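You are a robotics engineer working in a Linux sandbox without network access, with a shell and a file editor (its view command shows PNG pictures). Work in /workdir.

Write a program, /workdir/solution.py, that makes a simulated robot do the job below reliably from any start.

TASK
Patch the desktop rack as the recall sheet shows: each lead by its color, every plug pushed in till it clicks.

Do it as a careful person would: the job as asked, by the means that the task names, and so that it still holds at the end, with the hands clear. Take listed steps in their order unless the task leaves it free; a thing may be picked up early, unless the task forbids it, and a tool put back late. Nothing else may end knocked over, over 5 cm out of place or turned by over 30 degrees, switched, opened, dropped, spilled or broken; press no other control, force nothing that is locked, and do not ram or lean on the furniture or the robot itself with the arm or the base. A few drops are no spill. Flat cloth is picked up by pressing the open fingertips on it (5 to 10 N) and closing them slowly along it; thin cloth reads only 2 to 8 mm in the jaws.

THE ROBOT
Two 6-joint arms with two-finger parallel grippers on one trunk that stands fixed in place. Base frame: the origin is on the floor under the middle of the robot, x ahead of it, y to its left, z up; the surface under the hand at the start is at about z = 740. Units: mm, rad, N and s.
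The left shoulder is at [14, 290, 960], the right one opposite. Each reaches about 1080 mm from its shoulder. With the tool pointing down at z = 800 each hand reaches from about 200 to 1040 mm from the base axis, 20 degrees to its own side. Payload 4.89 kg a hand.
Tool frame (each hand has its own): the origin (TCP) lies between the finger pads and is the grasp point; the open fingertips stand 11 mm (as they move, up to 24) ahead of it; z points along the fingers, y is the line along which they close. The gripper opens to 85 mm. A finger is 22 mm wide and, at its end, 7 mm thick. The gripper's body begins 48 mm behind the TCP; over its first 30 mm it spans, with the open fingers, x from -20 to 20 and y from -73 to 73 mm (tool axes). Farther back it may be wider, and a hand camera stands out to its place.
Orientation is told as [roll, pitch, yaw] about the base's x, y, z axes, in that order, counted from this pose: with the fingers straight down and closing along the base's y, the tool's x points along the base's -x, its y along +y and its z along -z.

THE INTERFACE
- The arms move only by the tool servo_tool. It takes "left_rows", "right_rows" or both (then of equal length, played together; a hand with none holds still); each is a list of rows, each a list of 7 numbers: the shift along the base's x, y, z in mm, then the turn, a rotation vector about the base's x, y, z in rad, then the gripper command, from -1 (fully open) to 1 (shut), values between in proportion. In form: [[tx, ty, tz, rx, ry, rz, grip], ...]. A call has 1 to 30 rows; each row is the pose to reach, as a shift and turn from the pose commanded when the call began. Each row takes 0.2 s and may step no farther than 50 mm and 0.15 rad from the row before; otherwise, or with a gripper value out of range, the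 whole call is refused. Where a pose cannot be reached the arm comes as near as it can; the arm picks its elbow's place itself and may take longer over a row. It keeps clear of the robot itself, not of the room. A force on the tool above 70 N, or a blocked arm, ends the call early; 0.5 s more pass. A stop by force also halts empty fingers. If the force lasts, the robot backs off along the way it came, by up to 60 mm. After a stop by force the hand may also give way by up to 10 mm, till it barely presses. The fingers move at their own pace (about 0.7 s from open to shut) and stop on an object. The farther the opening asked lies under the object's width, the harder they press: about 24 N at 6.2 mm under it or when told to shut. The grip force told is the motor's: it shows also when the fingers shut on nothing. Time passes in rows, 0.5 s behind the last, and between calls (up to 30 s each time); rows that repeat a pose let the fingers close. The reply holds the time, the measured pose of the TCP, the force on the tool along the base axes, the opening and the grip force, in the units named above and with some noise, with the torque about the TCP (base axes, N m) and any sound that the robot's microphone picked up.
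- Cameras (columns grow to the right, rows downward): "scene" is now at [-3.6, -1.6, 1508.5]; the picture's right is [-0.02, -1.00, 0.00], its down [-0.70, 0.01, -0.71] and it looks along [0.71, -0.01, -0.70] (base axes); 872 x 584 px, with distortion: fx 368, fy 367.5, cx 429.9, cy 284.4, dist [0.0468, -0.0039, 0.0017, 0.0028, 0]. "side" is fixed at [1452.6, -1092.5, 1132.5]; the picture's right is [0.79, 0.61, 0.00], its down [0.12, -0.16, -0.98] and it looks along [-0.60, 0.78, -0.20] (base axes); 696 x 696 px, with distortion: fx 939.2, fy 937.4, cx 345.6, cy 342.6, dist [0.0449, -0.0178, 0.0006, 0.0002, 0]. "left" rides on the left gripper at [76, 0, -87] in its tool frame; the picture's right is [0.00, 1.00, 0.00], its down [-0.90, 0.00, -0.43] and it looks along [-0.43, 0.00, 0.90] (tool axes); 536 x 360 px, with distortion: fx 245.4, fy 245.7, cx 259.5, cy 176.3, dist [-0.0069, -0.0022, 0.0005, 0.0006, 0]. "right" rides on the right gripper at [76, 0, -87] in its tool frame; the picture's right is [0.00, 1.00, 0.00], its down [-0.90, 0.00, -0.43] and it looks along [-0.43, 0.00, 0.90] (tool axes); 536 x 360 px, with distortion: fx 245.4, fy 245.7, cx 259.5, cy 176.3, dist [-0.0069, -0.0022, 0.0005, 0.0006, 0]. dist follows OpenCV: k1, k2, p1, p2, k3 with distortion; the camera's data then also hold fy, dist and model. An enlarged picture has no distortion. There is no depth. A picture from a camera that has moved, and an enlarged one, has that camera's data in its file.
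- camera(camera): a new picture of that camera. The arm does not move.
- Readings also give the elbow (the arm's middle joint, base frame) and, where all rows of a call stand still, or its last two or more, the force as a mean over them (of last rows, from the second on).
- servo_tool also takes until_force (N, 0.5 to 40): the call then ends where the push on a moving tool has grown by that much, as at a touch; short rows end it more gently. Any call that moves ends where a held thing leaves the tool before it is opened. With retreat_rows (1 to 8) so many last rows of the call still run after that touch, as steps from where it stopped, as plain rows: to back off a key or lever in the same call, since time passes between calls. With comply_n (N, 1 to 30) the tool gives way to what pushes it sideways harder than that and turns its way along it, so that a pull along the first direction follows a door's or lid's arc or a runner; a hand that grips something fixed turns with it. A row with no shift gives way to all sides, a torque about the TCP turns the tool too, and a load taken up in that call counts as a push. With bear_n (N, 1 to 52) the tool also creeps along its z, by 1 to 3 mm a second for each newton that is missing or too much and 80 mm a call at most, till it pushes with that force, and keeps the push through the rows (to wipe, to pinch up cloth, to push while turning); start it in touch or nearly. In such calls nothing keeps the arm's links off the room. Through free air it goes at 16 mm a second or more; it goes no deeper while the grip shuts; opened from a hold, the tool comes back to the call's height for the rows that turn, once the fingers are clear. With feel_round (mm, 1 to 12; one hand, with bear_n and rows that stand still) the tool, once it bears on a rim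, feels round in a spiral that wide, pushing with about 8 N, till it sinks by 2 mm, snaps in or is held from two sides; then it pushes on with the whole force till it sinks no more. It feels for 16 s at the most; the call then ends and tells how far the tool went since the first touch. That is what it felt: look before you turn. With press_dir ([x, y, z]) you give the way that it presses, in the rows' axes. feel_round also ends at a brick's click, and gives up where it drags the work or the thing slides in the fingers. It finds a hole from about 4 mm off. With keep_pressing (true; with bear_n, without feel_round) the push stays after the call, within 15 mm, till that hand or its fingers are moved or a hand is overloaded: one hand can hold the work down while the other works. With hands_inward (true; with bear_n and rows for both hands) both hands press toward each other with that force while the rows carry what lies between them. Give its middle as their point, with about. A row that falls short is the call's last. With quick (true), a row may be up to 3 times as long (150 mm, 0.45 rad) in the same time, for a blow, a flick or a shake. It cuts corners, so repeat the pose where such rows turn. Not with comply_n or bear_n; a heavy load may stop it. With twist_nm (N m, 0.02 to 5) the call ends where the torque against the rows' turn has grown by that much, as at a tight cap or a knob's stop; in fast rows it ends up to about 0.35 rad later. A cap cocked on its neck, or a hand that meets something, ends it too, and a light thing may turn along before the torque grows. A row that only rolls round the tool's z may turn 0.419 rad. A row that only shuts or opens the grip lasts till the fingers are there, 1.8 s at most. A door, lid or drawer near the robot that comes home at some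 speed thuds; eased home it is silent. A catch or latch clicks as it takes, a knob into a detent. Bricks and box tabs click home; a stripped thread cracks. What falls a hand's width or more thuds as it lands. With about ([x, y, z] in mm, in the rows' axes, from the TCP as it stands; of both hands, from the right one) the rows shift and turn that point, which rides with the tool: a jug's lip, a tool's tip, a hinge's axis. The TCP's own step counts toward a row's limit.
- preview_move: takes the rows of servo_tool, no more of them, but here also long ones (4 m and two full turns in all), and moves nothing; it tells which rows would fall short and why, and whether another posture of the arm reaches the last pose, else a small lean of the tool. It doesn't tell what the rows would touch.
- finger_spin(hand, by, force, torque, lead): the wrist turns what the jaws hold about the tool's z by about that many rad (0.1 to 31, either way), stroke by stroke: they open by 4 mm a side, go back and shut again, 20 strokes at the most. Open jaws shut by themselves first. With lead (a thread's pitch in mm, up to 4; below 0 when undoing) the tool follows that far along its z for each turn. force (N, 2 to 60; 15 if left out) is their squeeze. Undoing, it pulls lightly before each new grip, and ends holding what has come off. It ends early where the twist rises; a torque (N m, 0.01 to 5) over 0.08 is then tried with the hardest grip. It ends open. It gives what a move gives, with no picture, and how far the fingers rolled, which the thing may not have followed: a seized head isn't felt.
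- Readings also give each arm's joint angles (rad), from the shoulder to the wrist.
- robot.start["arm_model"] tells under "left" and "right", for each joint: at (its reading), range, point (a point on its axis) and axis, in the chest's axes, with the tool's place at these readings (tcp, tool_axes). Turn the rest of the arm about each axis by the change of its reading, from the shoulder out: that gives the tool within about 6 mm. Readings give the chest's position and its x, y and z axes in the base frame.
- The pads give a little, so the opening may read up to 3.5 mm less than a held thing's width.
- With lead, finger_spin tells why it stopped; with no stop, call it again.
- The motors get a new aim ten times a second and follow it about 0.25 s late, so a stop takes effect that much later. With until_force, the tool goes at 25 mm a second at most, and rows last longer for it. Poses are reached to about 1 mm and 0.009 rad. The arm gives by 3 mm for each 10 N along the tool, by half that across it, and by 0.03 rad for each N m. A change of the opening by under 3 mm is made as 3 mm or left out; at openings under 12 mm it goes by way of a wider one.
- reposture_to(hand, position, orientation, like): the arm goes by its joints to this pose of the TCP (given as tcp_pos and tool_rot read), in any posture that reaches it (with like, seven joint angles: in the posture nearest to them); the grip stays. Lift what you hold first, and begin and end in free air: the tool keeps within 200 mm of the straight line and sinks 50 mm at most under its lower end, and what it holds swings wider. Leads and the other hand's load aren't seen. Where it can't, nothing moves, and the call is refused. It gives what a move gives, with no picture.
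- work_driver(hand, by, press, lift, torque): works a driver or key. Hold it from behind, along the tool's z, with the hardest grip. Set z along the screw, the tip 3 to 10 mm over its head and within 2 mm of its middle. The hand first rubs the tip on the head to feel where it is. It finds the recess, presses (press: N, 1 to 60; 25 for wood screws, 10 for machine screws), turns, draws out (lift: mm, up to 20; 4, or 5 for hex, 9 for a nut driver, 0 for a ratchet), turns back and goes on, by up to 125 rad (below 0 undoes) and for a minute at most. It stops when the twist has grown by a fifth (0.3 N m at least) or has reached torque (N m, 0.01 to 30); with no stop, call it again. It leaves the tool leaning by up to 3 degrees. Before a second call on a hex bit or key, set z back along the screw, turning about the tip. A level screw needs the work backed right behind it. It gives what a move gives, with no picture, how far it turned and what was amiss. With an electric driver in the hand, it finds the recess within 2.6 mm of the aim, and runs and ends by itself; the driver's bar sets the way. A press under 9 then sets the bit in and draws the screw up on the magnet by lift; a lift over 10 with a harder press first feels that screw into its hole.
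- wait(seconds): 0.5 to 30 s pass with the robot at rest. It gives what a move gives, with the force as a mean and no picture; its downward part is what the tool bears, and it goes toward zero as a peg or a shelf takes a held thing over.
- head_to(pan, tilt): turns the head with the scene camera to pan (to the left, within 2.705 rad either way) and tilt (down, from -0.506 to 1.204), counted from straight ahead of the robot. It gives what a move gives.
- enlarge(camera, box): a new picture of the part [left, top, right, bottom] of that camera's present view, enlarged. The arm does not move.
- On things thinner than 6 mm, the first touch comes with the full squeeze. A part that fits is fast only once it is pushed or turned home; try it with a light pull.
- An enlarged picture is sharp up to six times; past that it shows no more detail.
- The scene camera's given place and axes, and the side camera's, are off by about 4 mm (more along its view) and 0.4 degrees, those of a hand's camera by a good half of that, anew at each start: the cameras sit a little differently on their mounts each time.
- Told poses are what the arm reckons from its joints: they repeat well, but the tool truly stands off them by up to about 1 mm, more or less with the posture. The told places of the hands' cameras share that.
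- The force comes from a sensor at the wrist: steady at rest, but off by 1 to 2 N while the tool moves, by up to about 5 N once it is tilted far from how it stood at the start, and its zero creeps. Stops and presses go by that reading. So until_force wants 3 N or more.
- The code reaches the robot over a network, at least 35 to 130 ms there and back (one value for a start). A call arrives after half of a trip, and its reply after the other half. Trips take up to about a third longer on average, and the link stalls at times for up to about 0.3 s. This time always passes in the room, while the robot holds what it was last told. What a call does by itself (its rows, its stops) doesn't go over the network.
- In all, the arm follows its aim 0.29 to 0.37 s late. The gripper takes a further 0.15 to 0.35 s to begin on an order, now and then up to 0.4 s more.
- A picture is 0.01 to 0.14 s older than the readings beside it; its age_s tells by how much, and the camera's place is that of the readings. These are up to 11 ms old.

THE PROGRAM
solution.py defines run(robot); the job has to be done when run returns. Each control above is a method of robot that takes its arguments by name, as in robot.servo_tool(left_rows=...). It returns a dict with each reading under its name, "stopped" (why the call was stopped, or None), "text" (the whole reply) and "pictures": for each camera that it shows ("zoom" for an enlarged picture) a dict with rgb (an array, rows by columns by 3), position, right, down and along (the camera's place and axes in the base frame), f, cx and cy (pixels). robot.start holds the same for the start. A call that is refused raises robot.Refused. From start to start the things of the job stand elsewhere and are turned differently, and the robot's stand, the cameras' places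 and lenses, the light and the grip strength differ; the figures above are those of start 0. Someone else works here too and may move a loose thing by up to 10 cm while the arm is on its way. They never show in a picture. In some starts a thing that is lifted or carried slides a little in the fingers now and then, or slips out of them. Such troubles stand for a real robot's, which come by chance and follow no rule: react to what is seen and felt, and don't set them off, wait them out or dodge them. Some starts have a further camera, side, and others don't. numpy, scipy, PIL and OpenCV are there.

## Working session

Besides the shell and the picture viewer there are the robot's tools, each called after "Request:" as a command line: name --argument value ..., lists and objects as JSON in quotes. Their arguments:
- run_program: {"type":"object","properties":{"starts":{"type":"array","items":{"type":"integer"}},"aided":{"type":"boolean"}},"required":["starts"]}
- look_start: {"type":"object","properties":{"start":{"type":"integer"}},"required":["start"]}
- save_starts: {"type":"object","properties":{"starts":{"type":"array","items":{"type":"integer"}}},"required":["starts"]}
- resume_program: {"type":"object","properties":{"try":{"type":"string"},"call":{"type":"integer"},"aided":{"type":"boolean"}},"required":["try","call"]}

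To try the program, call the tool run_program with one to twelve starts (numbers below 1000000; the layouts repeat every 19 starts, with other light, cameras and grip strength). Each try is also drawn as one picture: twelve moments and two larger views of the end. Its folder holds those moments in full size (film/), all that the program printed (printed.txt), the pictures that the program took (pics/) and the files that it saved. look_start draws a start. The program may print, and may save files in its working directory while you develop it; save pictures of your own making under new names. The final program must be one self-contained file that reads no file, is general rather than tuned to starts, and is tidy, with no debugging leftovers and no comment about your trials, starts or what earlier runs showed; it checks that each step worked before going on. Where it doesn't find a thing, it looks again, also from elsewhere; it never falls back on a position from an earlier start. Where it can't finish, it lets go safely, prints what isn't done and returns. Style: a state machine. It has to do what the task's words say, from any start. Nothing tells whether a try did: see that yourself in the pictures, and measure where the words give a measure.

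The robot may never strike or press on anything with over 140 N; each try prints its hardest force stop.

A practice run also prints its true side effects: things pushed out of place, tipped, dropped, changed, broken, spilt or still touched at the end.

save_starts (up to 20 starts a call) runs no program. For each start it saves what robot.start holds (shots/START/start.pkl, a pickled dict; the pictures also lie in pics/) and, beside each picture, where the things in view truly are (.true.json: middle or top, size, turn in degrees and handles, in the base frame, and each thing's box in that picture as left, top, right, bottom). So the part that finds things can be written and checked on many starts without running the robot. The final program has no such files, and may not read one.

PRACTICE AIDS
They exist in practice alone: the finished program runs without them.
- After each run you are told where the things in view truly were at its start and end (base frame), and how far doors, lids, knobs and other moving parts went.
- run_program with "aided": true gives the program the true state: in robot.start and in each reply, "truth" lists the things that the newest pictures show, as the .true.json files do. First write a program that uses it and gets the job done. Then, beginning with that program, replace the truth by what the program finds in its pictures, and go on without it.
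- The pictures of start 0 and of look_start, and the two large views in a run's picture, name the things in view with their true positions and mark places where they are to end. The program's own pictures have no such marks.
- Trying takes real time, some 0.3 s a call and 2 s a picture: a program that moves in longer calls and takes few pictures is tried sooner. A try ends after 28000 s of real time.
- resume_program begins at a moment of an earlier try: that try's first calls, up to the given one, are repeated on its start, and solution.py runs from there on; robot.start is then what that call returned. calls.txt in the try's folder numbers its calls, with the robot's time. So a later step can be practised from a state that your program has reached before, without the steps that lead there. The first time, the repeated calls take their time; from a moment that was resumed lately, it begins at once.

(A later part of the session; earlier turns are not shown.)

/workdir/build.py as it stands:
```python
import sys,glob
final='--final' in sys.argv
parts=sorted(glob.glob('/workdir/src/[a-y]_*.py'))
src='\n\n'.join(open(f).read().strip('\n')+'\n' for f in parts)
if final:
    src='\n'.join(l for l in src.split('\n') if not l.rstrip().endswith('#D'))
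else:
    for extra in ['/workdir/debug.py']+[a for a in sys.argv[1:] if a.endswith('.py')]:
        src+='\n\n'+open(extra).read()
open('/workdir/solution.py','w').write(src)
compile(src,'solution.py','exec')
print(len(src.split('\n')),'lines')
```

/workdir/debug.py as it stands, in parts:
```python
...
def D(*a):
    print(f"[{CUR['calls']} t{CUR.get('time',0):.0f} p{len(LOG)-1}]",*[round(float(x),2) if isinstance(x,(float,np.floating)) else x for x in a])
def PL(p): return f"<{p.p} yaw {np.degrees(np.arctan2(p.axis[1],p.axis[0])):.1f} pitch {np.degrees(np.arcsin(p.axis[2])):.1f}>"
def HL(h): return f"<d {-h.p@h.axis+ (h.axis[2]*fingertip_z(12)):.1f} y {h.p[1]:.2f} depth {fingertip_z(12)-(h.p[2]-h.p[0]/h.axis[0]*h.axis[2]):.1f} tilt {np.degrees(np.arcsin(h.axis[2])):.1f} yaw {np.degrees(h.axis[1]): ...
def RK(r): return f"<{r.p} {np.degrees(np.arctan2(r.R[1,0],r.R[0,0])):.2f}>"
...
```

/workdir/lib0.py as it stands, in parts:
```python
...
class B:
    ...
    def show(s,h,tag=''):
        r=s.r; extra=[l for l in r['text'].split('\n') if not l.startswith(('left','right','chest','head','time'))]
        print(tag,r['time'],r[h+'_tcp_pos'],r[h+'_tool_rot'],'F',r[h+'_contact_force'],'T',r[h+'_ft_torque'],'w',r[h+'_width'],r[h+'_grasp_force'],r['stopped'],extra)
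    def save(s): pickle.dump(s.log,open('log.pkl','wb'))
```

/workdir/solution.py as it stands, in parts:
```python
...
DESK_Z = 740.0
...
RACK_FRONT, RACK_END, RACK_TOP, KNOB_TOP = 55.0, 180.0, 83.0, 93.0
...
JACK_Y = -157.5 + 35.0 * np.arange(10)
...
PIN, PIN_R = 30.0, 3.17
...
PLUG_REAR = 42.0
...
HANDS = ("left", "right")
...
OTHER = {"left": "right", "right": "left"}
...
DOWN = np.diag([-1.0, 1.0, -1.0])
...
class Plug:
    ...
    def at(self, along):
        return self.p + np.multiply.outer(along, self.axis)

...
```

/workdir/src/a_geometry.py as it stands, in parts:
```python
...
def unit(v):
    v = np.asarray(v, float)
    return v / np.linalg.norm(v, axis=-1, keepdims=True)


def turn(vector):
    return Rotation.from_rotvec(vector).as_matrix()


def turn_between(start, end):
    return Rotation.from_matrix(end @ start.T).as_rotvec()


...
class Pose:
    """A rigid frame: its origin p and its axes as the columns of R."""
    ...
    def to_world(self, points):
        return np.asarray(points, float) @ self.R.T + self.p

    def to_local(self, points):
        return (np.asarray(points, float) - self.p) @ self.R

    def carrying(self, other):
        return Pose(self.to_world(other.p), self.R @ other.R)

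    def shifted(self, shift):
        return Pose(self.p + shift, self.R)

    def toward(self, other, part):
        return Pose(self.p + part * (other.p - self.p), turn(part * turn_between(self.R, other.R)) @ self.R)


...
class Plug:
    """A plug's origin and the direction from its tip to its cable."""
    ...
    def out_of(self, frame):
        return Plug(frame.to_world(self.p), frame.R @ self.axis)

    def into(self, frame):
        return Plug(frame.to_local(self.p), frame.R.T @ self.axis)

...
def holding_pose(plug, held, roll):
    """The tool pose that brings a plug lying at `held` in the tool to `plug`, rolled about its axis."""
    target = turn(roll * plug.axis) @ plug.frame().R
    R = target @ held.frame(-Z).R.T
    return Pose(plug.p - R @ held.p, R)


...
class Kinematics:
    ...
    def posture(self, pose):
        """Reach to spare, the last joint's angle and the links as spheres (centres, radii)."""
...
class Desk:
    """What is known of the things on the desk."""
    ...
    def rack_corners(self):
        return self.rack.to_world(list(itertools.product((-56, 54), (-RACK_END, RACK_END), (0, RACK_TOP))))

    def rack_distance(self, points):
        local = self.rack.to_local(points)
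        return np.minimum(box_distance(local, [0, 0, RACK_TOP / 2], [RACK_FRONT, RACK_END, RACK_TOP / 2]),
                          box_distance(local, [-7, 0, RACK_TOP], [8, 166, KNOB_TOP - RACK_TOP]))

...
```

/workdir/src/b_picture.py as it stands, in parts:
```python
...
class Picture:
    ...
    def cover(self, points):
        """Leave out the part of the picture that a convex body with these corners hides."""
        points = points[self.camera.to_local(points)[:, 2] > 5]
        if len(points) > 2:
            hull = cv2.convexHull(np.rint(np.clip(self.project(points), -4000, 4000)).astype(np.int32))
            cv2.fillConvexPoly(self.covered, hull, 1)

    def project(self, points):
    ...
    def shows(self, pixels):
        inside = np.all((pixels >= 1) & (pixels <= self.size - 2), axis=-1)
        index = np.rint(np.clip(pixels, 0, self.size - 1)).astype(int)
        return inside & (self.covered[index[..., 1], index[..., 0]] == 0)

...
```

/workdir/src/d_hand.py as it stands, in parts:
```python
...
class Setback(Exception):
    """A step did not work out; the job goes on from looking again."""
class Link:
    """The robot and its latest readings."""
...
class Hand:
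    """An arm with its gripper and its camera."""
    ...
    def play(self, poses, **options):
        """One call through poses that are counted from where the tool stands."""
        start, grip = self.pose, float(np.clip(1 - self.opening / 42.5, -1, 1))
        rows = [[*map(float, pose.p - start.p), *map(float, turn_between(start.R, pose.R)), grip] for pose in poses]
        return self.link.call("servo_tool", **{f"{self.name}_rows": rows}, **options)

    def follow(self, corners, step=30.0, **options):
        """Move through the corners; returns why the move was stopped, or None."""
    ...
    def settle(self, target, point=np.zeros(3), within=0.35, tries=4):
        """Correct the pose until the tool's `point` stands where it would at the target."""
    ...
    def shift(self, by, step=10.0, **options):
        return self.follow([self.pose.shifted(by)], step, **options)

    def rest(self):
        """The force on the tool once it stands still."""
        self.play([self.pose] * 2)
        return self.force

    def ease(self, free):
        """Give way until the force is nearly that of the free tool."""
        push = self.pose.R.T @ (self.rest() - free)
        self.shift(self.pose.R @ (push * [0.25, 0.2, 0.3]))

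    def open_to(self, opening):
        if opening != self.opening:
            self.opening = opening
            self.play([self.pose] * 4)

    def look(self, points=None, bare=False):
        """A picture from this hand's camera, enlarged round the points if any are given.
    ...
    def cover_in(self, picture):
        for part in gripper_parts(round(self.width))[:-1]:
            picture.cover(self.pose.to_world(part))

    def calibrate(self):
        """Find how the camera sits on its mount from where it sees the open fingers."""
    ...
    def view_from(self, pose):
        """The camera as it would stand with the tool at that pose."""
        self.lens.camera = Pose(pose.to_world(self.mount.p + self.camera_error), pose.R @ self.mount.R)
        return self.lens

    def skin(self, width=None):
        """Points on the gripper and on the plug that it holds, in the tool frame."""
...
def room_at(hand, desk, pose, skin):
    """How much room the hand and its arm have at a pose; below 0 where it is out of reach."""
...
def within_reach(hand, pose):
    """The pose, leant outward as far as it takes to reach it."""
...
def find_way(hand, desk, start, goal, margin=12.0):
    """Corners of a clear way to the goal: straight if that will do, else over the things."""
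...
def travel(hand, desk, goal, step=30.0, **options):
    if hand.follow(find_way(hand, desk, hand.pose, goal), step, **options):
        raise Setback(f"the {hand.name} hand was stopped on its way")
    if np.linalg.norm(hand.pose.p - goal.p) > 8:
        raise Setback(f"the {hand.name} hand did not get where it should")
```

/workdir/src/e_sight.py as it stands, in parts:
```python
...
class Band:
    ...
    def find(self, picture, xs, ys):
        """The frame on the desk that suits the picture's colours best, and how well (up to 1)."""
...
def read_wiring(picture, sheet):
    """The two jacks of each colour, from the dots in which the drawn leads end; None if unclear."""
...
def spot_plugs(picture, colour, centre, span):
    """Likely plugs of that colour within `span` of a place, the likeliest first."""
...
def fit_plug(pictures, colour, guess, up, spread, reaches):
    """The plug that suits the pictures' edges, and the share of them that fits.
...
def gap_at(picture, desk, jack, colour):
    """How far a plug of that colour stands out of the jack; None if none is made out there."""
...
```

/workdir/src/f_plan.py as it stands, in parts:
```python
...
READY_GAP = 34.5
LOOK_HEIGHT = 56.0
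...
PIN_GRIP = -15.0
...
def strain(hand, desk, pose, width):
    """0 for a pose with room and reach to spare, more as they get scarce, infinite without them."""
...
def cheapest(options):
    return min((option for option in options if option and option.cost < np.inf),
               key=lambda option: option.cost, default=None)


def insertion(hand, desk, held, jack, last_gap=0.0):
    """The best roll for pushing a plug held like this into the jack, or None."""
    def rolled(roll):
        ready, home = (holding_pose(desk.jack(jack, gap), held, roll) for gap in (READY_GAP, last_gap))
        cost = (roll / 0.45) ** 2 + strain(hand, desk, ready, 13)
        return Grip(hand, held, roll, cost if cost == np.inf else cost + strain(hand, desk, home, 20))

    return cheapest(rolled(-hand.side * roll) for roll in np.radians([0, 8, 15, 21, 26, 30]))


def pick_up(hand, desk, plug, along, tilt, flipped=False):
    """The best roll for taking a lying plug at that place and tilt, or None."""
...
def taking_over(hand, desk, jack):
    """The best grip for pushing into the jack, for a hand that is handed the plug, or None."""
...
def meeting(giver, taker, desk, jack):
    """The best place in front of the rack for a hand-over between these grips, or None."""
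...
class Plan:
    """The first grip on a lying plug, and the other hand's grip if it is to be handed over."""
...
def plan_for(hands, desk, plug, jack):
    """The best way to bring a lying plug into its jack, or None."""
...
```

```bash
cd /workdir && python3 - <<'EOF'
p='/workdir/src/f_plan.py'; s=open(p).read()
s=s.replace("np.radians([0, 8, 15, 21, 26, 30]))","np.radians([0, 8, 15, 21, 27, 33, 39]))")
s+='''

def any_grip(hands, desk, plug):
    """The best grip for merely moving a lying plug, or None."""
    return cheapest(pick_up(hand, desk, plug, along, tilt, flipped) for hand, along, tilt, flipped in itertools.product(
        hands.values(), (16.0, 28.0, PIN_GRIP), np.radians([0, 10, -10, 20, -20]), (False, True)))


def resting_place(hands, hand, desk, jack):
    """Where and at what roll to lay the held plug down so that it can be taken well, or None."""
    now = hand.held.out_of(hand.pose)
    here, heading = desk.rack.to_local(now.p), np.arctan2(now.axis[1], now.axis[0])
    options = []
    for x, y, yaw in itertools.product((-20, 40, 100, 130), np.arange(-340.0, 341.0, 40),
                                       np.radians([0, 45, -45, 90, -90])):
        plug = Plug(desk.rack.to_world([x, y, LYING_Z - DESK_Z]), turn(yaw * Z) @ X)
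        way = np.hypot(x - here[0], y - here[1])
        if way < 220 and desk.rack_distance(plug.at(np.array([-PIN, 20]))).min() > 15:
            outward = max(0, abs(y - JACK_Y[jack]) - abs(here[1] - JACK_Y[jack]))
            cost = way / 100 + outward / 30 + abs(yaw) + abs(np.sin((yaw - heading) / 2))
            options.append((cost + strain(hand, desk, holding_pose(plug, hand.held, 0.0), 22), plug))
    for cost, plug in sorted(options, key=lambda option: option[0])[:12]:
        if cost < np.inf and plan_for(hands, desk, plug, jack):
            return plug
    return None
'''
s=s.replace("Where and at what roll to lay","Where to lay")
open(p,'w').write(s)
EOF
cat > src/g_job.py <<'EOF'
# ---------------------------------------------------------------- the job

HIGH = 1130.0
LOOKOUTS = [("right", 740, -40), ("left", 740, 200), ("right", 740, -220), ("left", 620, 40), ("right", 840, -40)]
SEARCH_PATTERN = [(0, 0), (0, 1.5), (0, -1.5), (1.5, 0), (-1.5, 0), (0, 3), (0, -3),
                  (1.7, 1.7), (-1.7, 1.7), (1.7, -1.7), (-1.7, -1.7), (0, 4.5), (0, -4.5)]
MAX_ATTEMPTS = 7
MAX_SETBACKS = 25


class State(Enum):
    FIND_RACK = auto()
    READ_SHEET = auto()
    FIND_LEADS = auto()
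    CHOOSE = auto()
    FIND_PLUG = auto()
    PICK = auto()
    HAND_OVER = auto()
    LAY_DOWN = auto()
    AIM = auto()
    INSERT = auto()
    PUSH_HOME = auto()
    VERIFY = auto()
    RECOVER = auto()
    FINISH = auto()
    DONE = auto()


class Job:
    """The state machine: each state is the method of its name, which returns the next state."""

    def __init__(self, robot):
        self.link = Link(robot)
        self.hands = {name: Hand(self.link, name) for name in HANDS}
        self.desk = Desk()
        self.wiring = None
        self.last_seen = {}
        self.order = []
        self.clicked = set()
        self.attempts = np.zeros(len(JACK_Y), int)
        self.setbacks = 0
        self.colour = self.jack = self.plug = self.plan = self.grip = None

    def run(self):
        state = State.FIND_RACK
        while state is not State.DONE:
            D('==', state.name, self.colour, self.jack)  #D
            try:
                state = getattr(self, state.name.lower())()
            except (Setback, self.link.robot.Refused) as trouble:
                print(f"{state.name}: {trouble}")
                self.setbacks += 1
                state = State.DONE if state is State.FINISH else State.RECOVER

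    # ------------------------------------------------------------ getting to know the desk

    def find_rack(self):
        for hand in self.hands.values():
            self.park(hand)
        for name, x, y in LOOKOUTS:
            hand = self.hands[name]
            hand.follow([within_reach(hand, Pose(np.array([x, y, HIGH]), DOWN))], step=45.0)
            picture = hand.look()
            rack, match = RACK_BAND.find(picture, np.arange(450.0, 1050.0, 8), np.arange(-350.0, 350.0, 6))
            rack, share = RACK_BAND.fit(picture, rack, (12, 6, 3, 1.5))
            D('rack', RK(rack), match, share)  #D
            whole = picture.shows(picture.project(rack.to_world(RACK_BAND.samples))).mean() > 0.9
            if whole and match > 0.3 and share > 0.5:
                self.desk.rack = rack
                return State.CHOOSE if self.order else State.READ_SHEET
            self.park(hand)
        print("The rack is not to be found.")
        return State.FINISH

    def read_sheet(self):
        rack = self.desk.rack
        for hand, pose in self.sheet_views():
            self.park(self.hands[OTHER[hand.name]])
            hand.follow([pose], step=45.0)
            picture = hand.look()
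            sheet, match = SHEET_BAND.find(picture, rack.p[0] + np.arange(-260.0, -40.0, 6),
                                           rack.p[1] + np.arange(-150.0, 150.0, 6))
            if match > 0.4:
                picture = hand.look(sheet.to_world(SHEET_BAND.outline.points))
                sheet, share = SHEET_BAND.fit(picture, sheet, (12, 6, 3, 1.5))
                self.wiring = read_wiring(picture, sheet) if share > 0.5 else None
                D('sheet', RK(sheet), match, share, self.wiring)  #D
            if self.wiring:
                self.desk.sheet = sheet
                return State.FIND_LEADS
        print("The recall sheet cannot be read.")
        return State.FINISH

    def sheet_views(self):
        """Poses above the sheet's top from which a camera, tilted back, sees its face; the best first."""
        expected = self.desk.rack.shifted(-85 * self.desk.rack.R[:, 0])
        dots = expected.to_world(SHEET_DOTS * [1, 1.2, 1])
        normal = expected.carrying(SHEET_BAND.plane).R[:, 2]
        views = []
        for hand, ahead in itertools.product(self.hands.values(), (120, 80, 40, 0, -40)):
            options = []
            for aside, back, roll in itertools.product((0, 70, 140, 210), (0.0, 0.2, 0.4), (0.0, 0.3)):
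                place = np.array([expected.p[0] + ahead, expected.p[1] + hand.side * aside, 1085.0])
                pose = Pose(place, turn(-hand.side * roll * X) @ turn(back * Y) @ DOWN)
                lens = hand.view_from(pose)
                pixels, rays = lens.project(dots), lens.camera.p - dots
                if (hand.arm.posture(pose)[0] > 15 and np.all(pixels > 25)
                        and np.all(pixels < [lens.size[0] - 25, lens.size[1] / 2])):
                    options.append(((rays @ normal / np.linalg.norm(rays, axis=1) ** 2).min(), hand, pose))
            views += sorted(options, key=lambda view: -view[0])[:1]
        return [view[1:] for view in sorted(views, key=lambda view: -view[0])[:5]]

    def find_leads(self):
        """Look beside both ends of the rack. Leads nearer to it go first, so that none is dragged over another."""
        rack = self.desk.rack
        for hand in sorted(self.hands.values(), key=lambda hand: -hand.pose.p[0]):
            place = rack.to_world([20, hand.side * 310, 0])
            hand, picture = self.overlook(place)
            for colour in LEAD_COLOURS:
                plugs = self.plugs_in(picture, colour, place)
                if len(plugs) > len(self.last_seen.get(colour, [])):
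                    self.last_seen[colour] = plugs
        sides = {colour: rack.to_local(plugs[0].p)[1] for colour, plugs in self.last_seen.items()}
        for colour in sorted(self.wiring, key=lambda colour: abs(sides.get(colour, np.inf))):
            jacks = sorted(self.wiring[colour], key=lambda jack: abs(JACK_Y[jack] - sides.get(colour, 0)))
            self.order += [(colour, jack) for jack in jacks]
        D('order', self.order, RK(self.desk.rack))  #D
        return State.CHOOSE

    # ------------------------------------------------------------ one plug after the other

    def choose(self):
        for self.colour, self.jack in self.order:
            if self.jack not in self.clicked and self.attempts[self.jack] < MAX_ATTEMPTS:
                self.attempts[self.jack] += 1
                return State.PUSH_HOME if self.jack in self.desk.seated else State.FIND_PLUG
        return State.VERIFY

    def find_plug(self):
        rack = self.desk.rack
        before_jack = self.desk.jack(self.jack, 60).p
        places = [rack.to_world([x, y, 0]) for x, y in ((70, -290), (70, 290), (130, -120), (130, 120),
                                                         (140, -330), (140, 330), (0, -420), (0, 420))]
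        seen = [plug.p for plug in self.last_seen.get(self.colour, [])]
        places.sort(key=lambda place: np.linalg.norm(place - (seen or [before_jack])[0]))
        for place in [0.7 * place + 0.3 * before_jack for place in seen[:1]] + places:
            hand, picture = self.overlook(place)
            plugs = self.plugs_in(picture, self.colour, place)
            if plugs:
                self.last_seen[self.colour] = plugs
                self.plug, self.plan = plugs[0], self.make_plan(plugs[0])
                return State.PICK
        raise Setback(f"no loose {self.colour} plug is to be seen")

    def make_plan(self, plug):
        plan = plan_for(self.hands, self.desk, plug, self.jack)
        if plan is None:
            plan = Plan(any_grip(self.hands, self.desk, plug), None, np.inf)
        if plan.first is None:
            raise Setback(f"no hand can take the {self.colour} plug where it lies")
        D('plan', PL(plug), *[(g.hand.name, HL(g.held), round(np.degrees(g.roll))) for g in (plan.first, plan.second) if g], plan.cost)  #D
        return plan

    def pick(self):
        for _ in range(3):
            earlier = self.plan.first
            self.plug = self.look_closely(earlier, self.plug)
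            self.plan = self.make_plan(self.plug)
            grip = self.plan.first
            if grip.hand is earlier.hand and grip.held.axis @ earlier.held.axis > 0:
                break
        hand, pose, away = grip.hand, grip.pose(self.plug), grip.away(self.plug)
        self.park(self.hands[OTHER[hand.name]])
        hand.open_to(grip.opening)
        travel(hand, self.desk, pose.shifted(13 * away), step=12.0)
        hand.settle(pose.shifted(13 * away), within=0.6)
        free = hand.rest()
        touched = hand.shift(-15.5 * away, step=1.3, until_force=4.0)
        D('down', touched, (hand.pose.p - pose.p), hand.force - free)  #D
        if touched:
            hand.ease(free)
            hand.shift(0.4 * away)
        self.close_on(grip, self.plug)
        self.carry_through(hand, [hand.pose.shifted(28 * away)])
        self.last_seen[self.colour] = self.last_seen[self.colour][1:] or [self.plug]
        if self.plan.cost == np.inf:
            return State.LAY_DOWN
        return State.HAND_OVER if self.plan.second else State.AIM

    def look_closely(self, grip, plug):
        """The lying plug, seen anew from just above it."""
        hand = grip.hand
        self.park(self.hands[OTHER[hand.name]])
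        end = plug.at(38.0 if grip.held.axis[0] < 0 else -26.0)
        pose = grip.pose(plug)
        over = (end - pose.p) @ plug.axis * plug.axis + 42 * grip.away(plug)
        hand.open_to(grip.opening + 8)
        travel(hand, self.desk, within_reach(hand, pose.shifted(over)))
        picture = hand.look(np.vstack([plug.at(np.array([-42, 54])) + 20 * side for side in (X, -X, Y, -Y)]))
        plugs = self.plugs_in(picture, self.colour, plug.at(16.0), span=22)
        if not plugs:
            raise Setback(f"the {self.colour} plug is not where it was seen")
        return min(plugs, key=lambda found: np.linalg.norm(found.p - plug.p))

    def close_on(self, grip, plug):
        hand = grip.hand
        hand.open_to(0.0)
        D('closed', hand.width, hand.link.readings[hand.name + '_grasp_force'])  #D
        if abs(hand.width - grip.thickness) > 2.0:
            hand.open_to(grip.opening)
            hand.shift(30 * grip.away(plug))
            raise Setback("the jaws did not close on the plug")
        held = plug.into(hand.pose)
        hand.held, self.grip = Plug(held.p * [1, 0, 1], unit(held.axis * [1, 0, 1])), grip

    def hand_over(self):
        giver, taker = self.grip.hand, self.plan.second.hand
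        place = meeting(self.grip, self.plan.second, self.desk, self.jack)
        self.carry(giver, place.giver.pose(place.plug))
        grip, plug = place.taker, giver.held.out_of(giver.pose)
        taker.open_to(grip.opening + 8)
        travel(taker, self.desk, within_reach(taker, grip.pose(plug).shifted(45 * grip.away(plug) + 8 * plug.axis)))
        picture = taker.look(plug.at(np.array([-25, 65])))
        giver.cover_in(picture)
        plug, share = fit_plug([picture], self.colour, plug, grip.away(plug), (2, 2, 0.7, 0.05, 0.02), (6, 3, 1.5))
        D('offered', PL(plug), HL(plug.into(giver.pose)), 'was', HL(giver.held), share)  #D
        if share < 0.5:
            raise Setback("the offered plug is not made out")
        pose, away = grip.pose(plug), grip.away(plug)
        taker.follow([pose.shifted(16 * away)], step=12.0)
        taker.settle(pose.shifted(16 * away), within=0.6)
        if taker.shift(-16 * away, step=3.0, until_force=5.0):
            taker.shift(40 * away)
            raise Setback("the taking hand met something")
        taker.settle(pose, within=0.6)
        self.close_on(grip, plug)
        self.let_go(giver, place.giver.away(plug), 20.0)
        self.park(giver)
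        return State.AIM

    def lay_down(self):
        self.put_down(self.grip.hand)
        return State.CHOOSE

    def aim(self):
        """From above the jack, measure the rack and the held plug with the same camera."""
        hand = self.grip.hand
        for _ in range(2):
            grip = insertion(hand, self.desk, hand.held, self.jack, last_gap=12.0) or self.grip
            ready = grip.pose(self.desk.jack(self.jack, READY_GAP + 2))
            self.carry(hand, within_reach(hand, ready.shifted(LOOK_HEIGHT * Z)))
            before = self.desk.jack(self.jack).p
            if not self.track_rack(hand.look()):
                raise Setback("the rack is not where it was")
            self.measure_held(hand)
            if np.linalg.norm(self.desk.jack(self.jack).p - before) < 6:
                break
        self.grip = (insertion(hand, self.desk, hand.held, self.jack)
                     or insertion(hand, self.desk, hand.held, self.jack, last_gap=12.0))
        if self.grip is None:
            self.grip = grip
            return State.LAY_DOWN
        D('insertion roll', np.degrees(self.grip.roll), self.grip.cost)  #D
        return State.INSERT

    def measure_held(self, hand):
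        guess, up = hand.held.out_of(hand.pose), -hand.pose.R[:, 2]
        picture = hand.look(guess.at(np.array([-PIN - 10, PLUG_REAR + 8])), bare=True)
        best, most = None, 0.0
        for slide, pitch in itertools.product((0, -6, 6, -12, 12), (0, -0.2, 0.2)):
            swing = turn(pitch * hand.pose.R[:, 1])
            start = Plug(guess.at(20.0) + (slide - 20) * swing @ guess.axis, swing @ guess.axis)
            plug, share = fit_plug([picture], self.colour, start, up, (3, 0.5, 1.5, 0.015, 0.04), (4, 2, 1))
            if share > most:
                best, most = plug, share
            if most > 0.72:
                break
        D('held', HL(best.into(hand.pose)), 'was', HL(hand.held), most)  #D
        if most < 0.55:
            raise Setback("the plug in the hand is not made out")
        hand.held = best.into(hand.pose)

    def insert(self):
        hand, out = self.grip.hand, self.desk.rack.R[:, 0]
        ready, tip = self.grip.pose(self.desk.jack(self.jack, READY_GAP)), hand.held.at(-PIN)
        self.carry_through(hand, [ready.shifted(25 * Z + out), ready])
        for aside, up in SEARCH_PATTERN:
            target = ready.shifted(aside * self.desk.rack.R[:, 1] + up * Z)
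            hand.settle(target, tip)
            free = hand.rest()
            D('  ready miss', hand.pose.to_world(tip) - target.to_world(tip), np.degrees(turn_between(target.R, hand.pose.R)))  #D
            hand.shift(-13 * out, step=1.3, until_force=4.5)
            D('probe', (aside, up), 'depth', PIN - self.gap(), 'F', hand.rest() - free, 'miss', hand.pose.to_world(tip) - target.to_world(tip))  #D
            self.check_hold(hand)
            if self.gap() < PIN - 5.5:
                break
            hand.follow([target], step=5.0)
        else:
            raise Setback(f"the plug does not enter jack {self.jack + 1}")
        sideways = hand.rest() - free
        hand.shift(0.2 * (sideways - (sideways @ out) * out))
        self.push_in(free)
        return State.CHOOSE

    def push_home(self):
        """Take a plug that stands in its jack anew and push it the rest of the way."""
        gap = self.measure_gap(self.colour, self.jack)
        del self.desk.seated[self.jack]
        if gap is None:
            return State.CHOOSE
        self.desk.seated[self.jack] = self.colour
        grip = cheapest(taking_over(hand, self.others_seated(), self.jack) for hand in self.hands.values())
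        if grip is None:
            raise Setback(f"no hand reaches jack {self.jack + 1}")
        hand, plug = grip.hand, self.desk.jack(self.jack, gap)
        pose, away = grip.pose(plug), grip.away(plug)
        self.park(self.hands[OTHER[hand.name]])
        hand.open_to(grip.opening + 3)
        travel(hand, self.desk, pose.shifted(25 * away + 2 * plug.axis), step=15.0)
        hand.settle(pose.shifted(16 * away), within=0.6)
        if hand.shift(-16 * away, step=3.0, until_force=5.0):
            hand.shift(30 * away)
            raise Setback("the hand met something beside the plug")
        hand.settle(pose, within=0.6)
        free = hand.rest()
        self.close_on(grip, plug)
        if self.push_in(free) > 10 and gap < 1.0:
            self.clicked.add(self.jack)
        return State.CHOOSE

    def gap(self):
        """How far the held plug stands short of home."""
        hand, home = self.grip.hand, self.desk.jack(self.jack)
        return (hand.held.out_of(hand.pose).p - home.p) @ home.axis

    def push_in(self, free):
        """Push until the plug clicks, or as far as the hand may; let go and return the last push."""
        hand, out = self.grip.hand, self.desk.rack.R[:, 0]
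        self.desk.seated[self.jack] = self.colour
        room = min(self.desk.rack_distance(hand.pose.shifted(-way * out).to_world(hand.skin()[:-12])).min() + way
                   for way in (0.0, max(self.gap(), 0.0)))
        way = min(self.gap(), room - 1) + 5.0
        for _ in range(3):
            reply = hand.play([hand.pose.shifted(-part * way * out) for part in (0.33, 0.67, 1.0, 1.0, 1.0)])
            push = (hand.force - free) @ out
            D('push', way, 'gap', self.gap(), 'F', hand.force - free, 'snap' in reply['text'], 'room', room)  #D
            if "snap" in reply["text"] or "click" in reply["text"]:
                self.clicked.add(self.jack)
            if self.jack in self.clicked or reply["stopped"] or push > 22:
                break
            way = 3.5
        hand.ease(free)
        self.let_go(hand, unit(self.grip.away(self.desk.jack(self.jack)) + 0.15 * out), self.grip.opening)
        return push

    # ------------------------------------------------------------ the end, and trouble

    def verify(self):
        for self.colour, self.jack in sorted(self.order, key=lambda item: item[1]):
            if self.jack in self.clicked:
                gap = self.measure_gap(self.colour, self.jack)
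                if gap is not None and gap > 3.0:
                    self.clicked.discard(self.jack)
                    return State.CHOOSE
        return State.FINISH

    def recover(self):
        for hand in self.hands.values():
            if hand.held is not None and hand.width > 3.0:
                self.put_down(hand)
            hand.held = None
        return State.FIND_RACK if self.setbacks < MAX_SETBACKS else State.FINISH

    def finish(self):
        missing = [f"{colour} in jack {jack + 1}" for colour, jack in self.order if jack not in self.clicked]
        if missing or not self.order:
            print("Not done:", ", ".join(missing) or "no lead is patched")
        else:
            print("All plugs have clicked in as the sheet shows.")
        for hand in self.hands.values():
            self.park(hand)
        return State.DONE

    # ------------------------------------------------------------ looking

    def overlook(self, place):
        """Look down on a place with the nearer hand; returns the hand and its picture."""
        options = []
        for hand, height, back in itertools.product(self.hands.values(), (900.0, 950.0, 1010.0), (0, 50, 100)):
            pose = within_reach(hand, Pose(np.array([place[0] + 45 - back, place[1], height]), DOWN))
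            cost = (strain(hand, self.desk, pose, 85) / 4 + (height - 900) / 100 + back / 60
                    + abs(place[1] - hand.arm.base[1]) / 200 - 3 * pose.R[2, 2])
            options.append((cost, hand, pose))
        _, hand, pose = min(options, key=lambda option: option[0])
        self.park(self.hands[OTHER[hand.name]])
        hand.opening = 85.0 if self.desk.rack_distance(hand.pose.p) > 120 else hand.opening
        travel(hand, self.desk, pose, step=40.0)
        hand.open_to(85.0)
        if not hand.calibrated:
            hand.calibrate()
        picture = hand.look()
        self.track_rack(picture)
        return hand, picture

    def track_rack(self, picture):
        """Take the rack's place from a picture that shows enough of it; tells whether it does."""
        shown = picture.shows(picture.project(self.desk.rack.to_world(RACK_BAND.outline.points))).mean()
        rack, share = RACK_BAND.fit(picture, self.desk.rack, (8, 4, 2, 1, 0.7))
        D('track', RK(rack), 'shown', shown, 'share', share)  #D
        if shown < 0.1 or share < 0.6:
            return False
        self.desk.rack = rack
        return True

    def plugs_in(self, picture, colour, place, span=230):
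        """The loose plugs of that colour round a place, those nearer to the rack's middle first."""
        picture.cover(self.desk.rack_corners())
        for jack in self.desk.seated:
            corners = list(itertools.product((0, 58), (-8, 8), (-8, 8)))
            picture.cover(Pose(self.desk.jack(jack).p, self.desk.rack.R).to_world(corners))
        plugs = []
        for guess in spot_plugs(picture, colour, place, span)[:4]:
            plug, share = fit_plug([picture], colour, guess, Z, (3, 3, 2, 0.1, 0.06), (4, 2, 1))
            if share > 0.5 or span < 50: D('  spot', colour, PL(plug), guess.score, share)  #D
            if share > 0.68 and all(np.linalg.norm(plug.at(16.0) - other.at(16.0)) > 10 for other in plugs):
                plugs.append(plug)
        return sorted(plugs[:2], key=lambda plug: abs(self.desk.rack.to_local(plug.p)[1]))

    def measure_gap(self, colour, jack):
        """How far the plug stands out of the jack, seen from here or else from above; None if there is none."""
        home = self.desk.jack(jack)
        span = home.at(np.array([0, 75]))
        near = [hand for hand in self.hands.values() if np.linalg.norm(hand.pose.p - home.p - 110 * Z) < 110]
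        for aside in ([None] if near else []) + [0, -60, 60]:
            hand = near[0] if aside is None else self.overlook(home.p + aside * Y)[0]
            gap = gap_at(hand.look(np.vstack([span + 30 * Y, span - 30 * Y])), self.desk, jack, colour)
            D('gap', jack, gap)  #D
            if gap is not None:
                return gap
        return None

    def others_seated(self):
        return Desk(self.desk.rack, self.desk.sheet, {k: v for k, v in self.desk.seated.items() if k != self.jack})

    # ------------------------------------------------------------ moving

    def park(self, hand):
        """Out of the way: high up and beside the robot."""
        home = Pose(np.array([560.0, hand.side * 480, HIGH]), DOWN)
        if np.linalg.norm(hand.pose.p - home.p) < 10:
            return
        if self.desk.sheet is None:
            hand.follow([Pose(np.array([*hand.pose.p[:2], HIGH]), hand.pose.R), home], step=45.0)
        else:
            travel(hand, self.desk, home, step=45.0)

    def check_hold(self, hand):
        if hand.width < 4.0:
            hand.held = None
            raise Setback("the plug has slipped out of the jaws")

    def carry_through(self, hand, corners):
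        stopped = hand.follow(corners, step=10.0, until_force=12.0)
        self.check_hold(hand)
        if stopped:
            raise Setback("the lead or the hand is caught")

    def carry(self, hand, goal):
        """Bring the held plug round the front of the rack, so that its cable stays clear of the corner."""
        rack, start = self.desk.rack, hand.pose
        now, then = (rack.to_local(hand.held.out_of(pose).p) for pose in (start, goal))
        if now[0] < then[0] - 15 and abs(now[1]) > RACK_END:
            ahead = start.shifted(rack.R @ [then[0] - now[0], 0, (then[2] - now[2]) / 2])
            corner = within_reach(hand, Pose(ahead.p, start.toward(goal, 0.3).R))
            if room_at(hand, self.desk, corner, hand.skin()) > 8:
                self.carry_through(hand, find_way(hand, self.desk, start, corner))
        self.carry_through(hand, find_way(hand, self.desk, hand.pose, goal, margin=8.0))

    def let_go(self, hand, away, opening):
        hand.open_to(opening)
        hand.held = None
        hand.follow([within_reach(hand, hand.pose.shifted(45 * away))], step=12.0)

    def put_down(self, hand):
        plug = resting_place(self.hands, hand, self.desk, self.jack)
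        if plug is None:
            now = hand.held.out_of(hand.pose)
            plug = Plug(np.array([*now.p[:2], LYING_Z]), unit(now.axis * [1, 1, 0]))
        D('put down', PL(plug))  #D
        over = within_reach(hand, holding_pose(plug, hand.held, 0.0).shifted(14 * Z))
        try:
            hand.follow(find_way(hand, self.desk, hand.pose, over), step=10.0, until_force=14.0)
        except Setback:
            pass
        hand.shift((DESK_Z + 3 - hand.held.out_of(hand.pose).p[2]) * Z, step=2.0, until_force=4.0)
        self.last_seen[self.colour] = [hand.held.out_of(hand.pose)]
        self.let_go(hand, Z, 22.0)


def run(robot):
    Job(robot).run()
EOF
python3 build.py
```

```text
1541 lines
```

Request:
run_program --starts '[0]' --aided true

```text
start 0: the program ran to its end; ended at 2335 s after 1320 calls; force stops 0; side effects: none; picture: runs/011_start0/film.png
truly, at the start (base frame, mm): red lead middle [823.0, -293.0, 748.0]; red plug middle [697.0, -307.0, 751.0], turned 87.0 degrees; red plug middle [699.0, -267.0, 751.0], turned 87.0 degrees; yellow lead middle [819.0, -370.0, 748.0]; yellow plug middle [693.0, -383.0, 751.0], turned 87.0 degrees; yellow plug middle [695.0, -343.0, 751.0], turned 87.0 degrees; green lead middle [815.0, -445.0, 748.0]; green plug middle [690.0, -459.0, 751.0], turned 87.0 degrees; green plug middle [692.0, -419.0, 751.0], turned 87.0 degrees; white lead middle [824.0, 225.0, 748.0]; white plug middle [699.0, 205.0, 751.0], turned 90.0 degrees; white plug middle [699.0, 245.0, 751.0], turned 90.0 degrees; blue lead middle [824.0, 325.0, 748.0]; blue plug middle [699.0, 305.0, 751.0], turned 90.0 degrees; blue plug middle [699.0, 345.0, 751.0], turned 90.0 degrees; recall sheet middle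 [525.0, -50.0, 873.0], turned 90.0 degrees
truly, at the end (base frame, mm): red lead middle [829.0, -183.0, 762.0]; red plug middle [735.0, -105.0, 784.0], turned 82.0 degrees; red plug middle [719.0, -209.0, 784.0], turned 82.0 degrees; yellow lead middle [843.0, -194.0, 762.0]; yellow plug middle [764.0, -98.0, 747.0], turned 37.0 degrees; yellow plug middle [731.0, -175.0, 784.0], turned 81.0 degrees; green lead middle [869.0, -147.0, 760.0]; green plug middle [757.0, -172.0, 752.0], turned 95.0 degrees; green plug middle [741.0, -141.0, 784.0], turned 82.0 degrees; white lead middle [857.0, 17.0, 769.0]; white plug middle [759.0, 68.0, 784.0], turned 81.0 degrees; white plug middle [743.0, -35.0, 784.0], turned 82.0 degrees; blue lead middle [866.0, 47.0, 767.0]; blue plug middle [775.0, 101.0, 784.0], turned 81.0 degrees; blue plug middle [748.0, -1.0, 784.0], turned 82.0 degrees; teal t-shirt middle [560.0, 540.0, 767.0], its own corners (two of the hem, then the upper outer ends) [[537.0, 591.0, 748.0], [566.0, 536.0, 747.0], [498.0, 508.0, 746.0], [675.0, 584.0, 746.0]], the middle of its top edge [595.0, 495.0, 747.0], 22% lying open
 0.0 yaw 0.0>', 5) 0.39
[1305 t0 p163] == PICK green 2
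[1306 t2299 p163]   reply: None | right joints allow a turn about the tool's z of: [2.793, -3.142]
[1307 t2301 p163]   reply: None | right joints allow a turn about the tool's z of: [2.793, -3.316]
[1308 t0 p164]   spot green <[ 757.5 -136.9  753.5] yaw -5.3 pitch 8.6> 0.84 0.53
PICK: the green plug is not where it was seen
[1308 t0 p164] == RECOVER green 2
[1308 t0 p164] == FIND_RACK green 2
[1309 t2305 p164]   reply: None | right joints allow a turn about the tool's z of: [3.316, -2.618]
[1310 t2308 p164]   reply: None | right joints allow a turn about the tool's z of: [2.618, -3.316]
[1311 t0 p165] rack <[685.1 -43.3 740.9] -7.03> 0.59 0.77
[1311 t0 p165] == CHOOSE green 2
[1311 t0 p165] == FIND_PLUG green 7
[1312 t2313 p165]   reply: None | right joints allow a turn about the tool's z of: [2.793, -3.316]
[1313 t0 p166] track <[683.9 -43.  739.8] -6.97> shown 0.43 share 0.85
[1313 t0 p166]   spot green <[ 757.8 -169.9  750. ] yaw 3.5 pitch 6.3> 0.62 0.8
[1313 t0 p166]   spot green <[ 745.3 -145.5  753.8] yaw -4.3 pitch 3.7> 0.62 0.71
[1313 t0 p166] plan <[ 745.3 -145.5  753.8] yaw -4.3 pitch 3.7> ('right', '<d 22.0 y 0.00 depth 5.7 tilt 0.0 yaw 0.0>', 0) 0.0
[1313 t0 p166] == PICK green 7
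[1314 t2320 p166]   reply: None | right joints allow a turn about the tool's z of: [2.793, -3.316]
[1315 t2322 p166]   reply: None | right joints allow a turn about the tool's z of: [2.793, -3.316]
[1316 t0 p167]   spot green <[ 757.5 -138.   753.6] yaw -5.0 pitch 8.5> 0.85 0.52
[1316 t0 p167]   spot green <[ 758.4 -169.5  750. ] yaw 5.2 pitch 13.0> 0.57 0.75
[1316 t0 p167] plan <[ 758.4 -169.5  750. ] yaw 5.2 pitch 13.0> ('right', '<d 28.0 y 0.00 depth 5.7 tilt 0.0 yaw 0.0>', 0) 0.57
[1317 t2328 p167]   reply: None | right joints allow a turn about the tool's z of: [2.793, -3.316]
[1318 t2330 p167]   reply: None | right joints allow a turn about the tool's z of: [2.967, -3.142]
PICK: the right hand did not get where it should
[1318 t2330 p167] == RECOVER green 7
[1318 t2330 p167] == FIND_RACK green 7
[1319 t2333 p167]   reply: None | right joints allow a turn about the tool's z of: [3.316, -2.618]
FIND_RACK: the right hand did not get where it should
[1319 t2333 p167] == RECOVER green 7
[1319 t2333 p167] == FINISH green 7
Not done: yellow in jack 2, yellow in jack 5, blue in jack 10, green in jack 3, green in jack 8
[1320 t2335 p167]   reply: None | right joints allow a turn about the tool's z of: [3.316, -2.618]
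```

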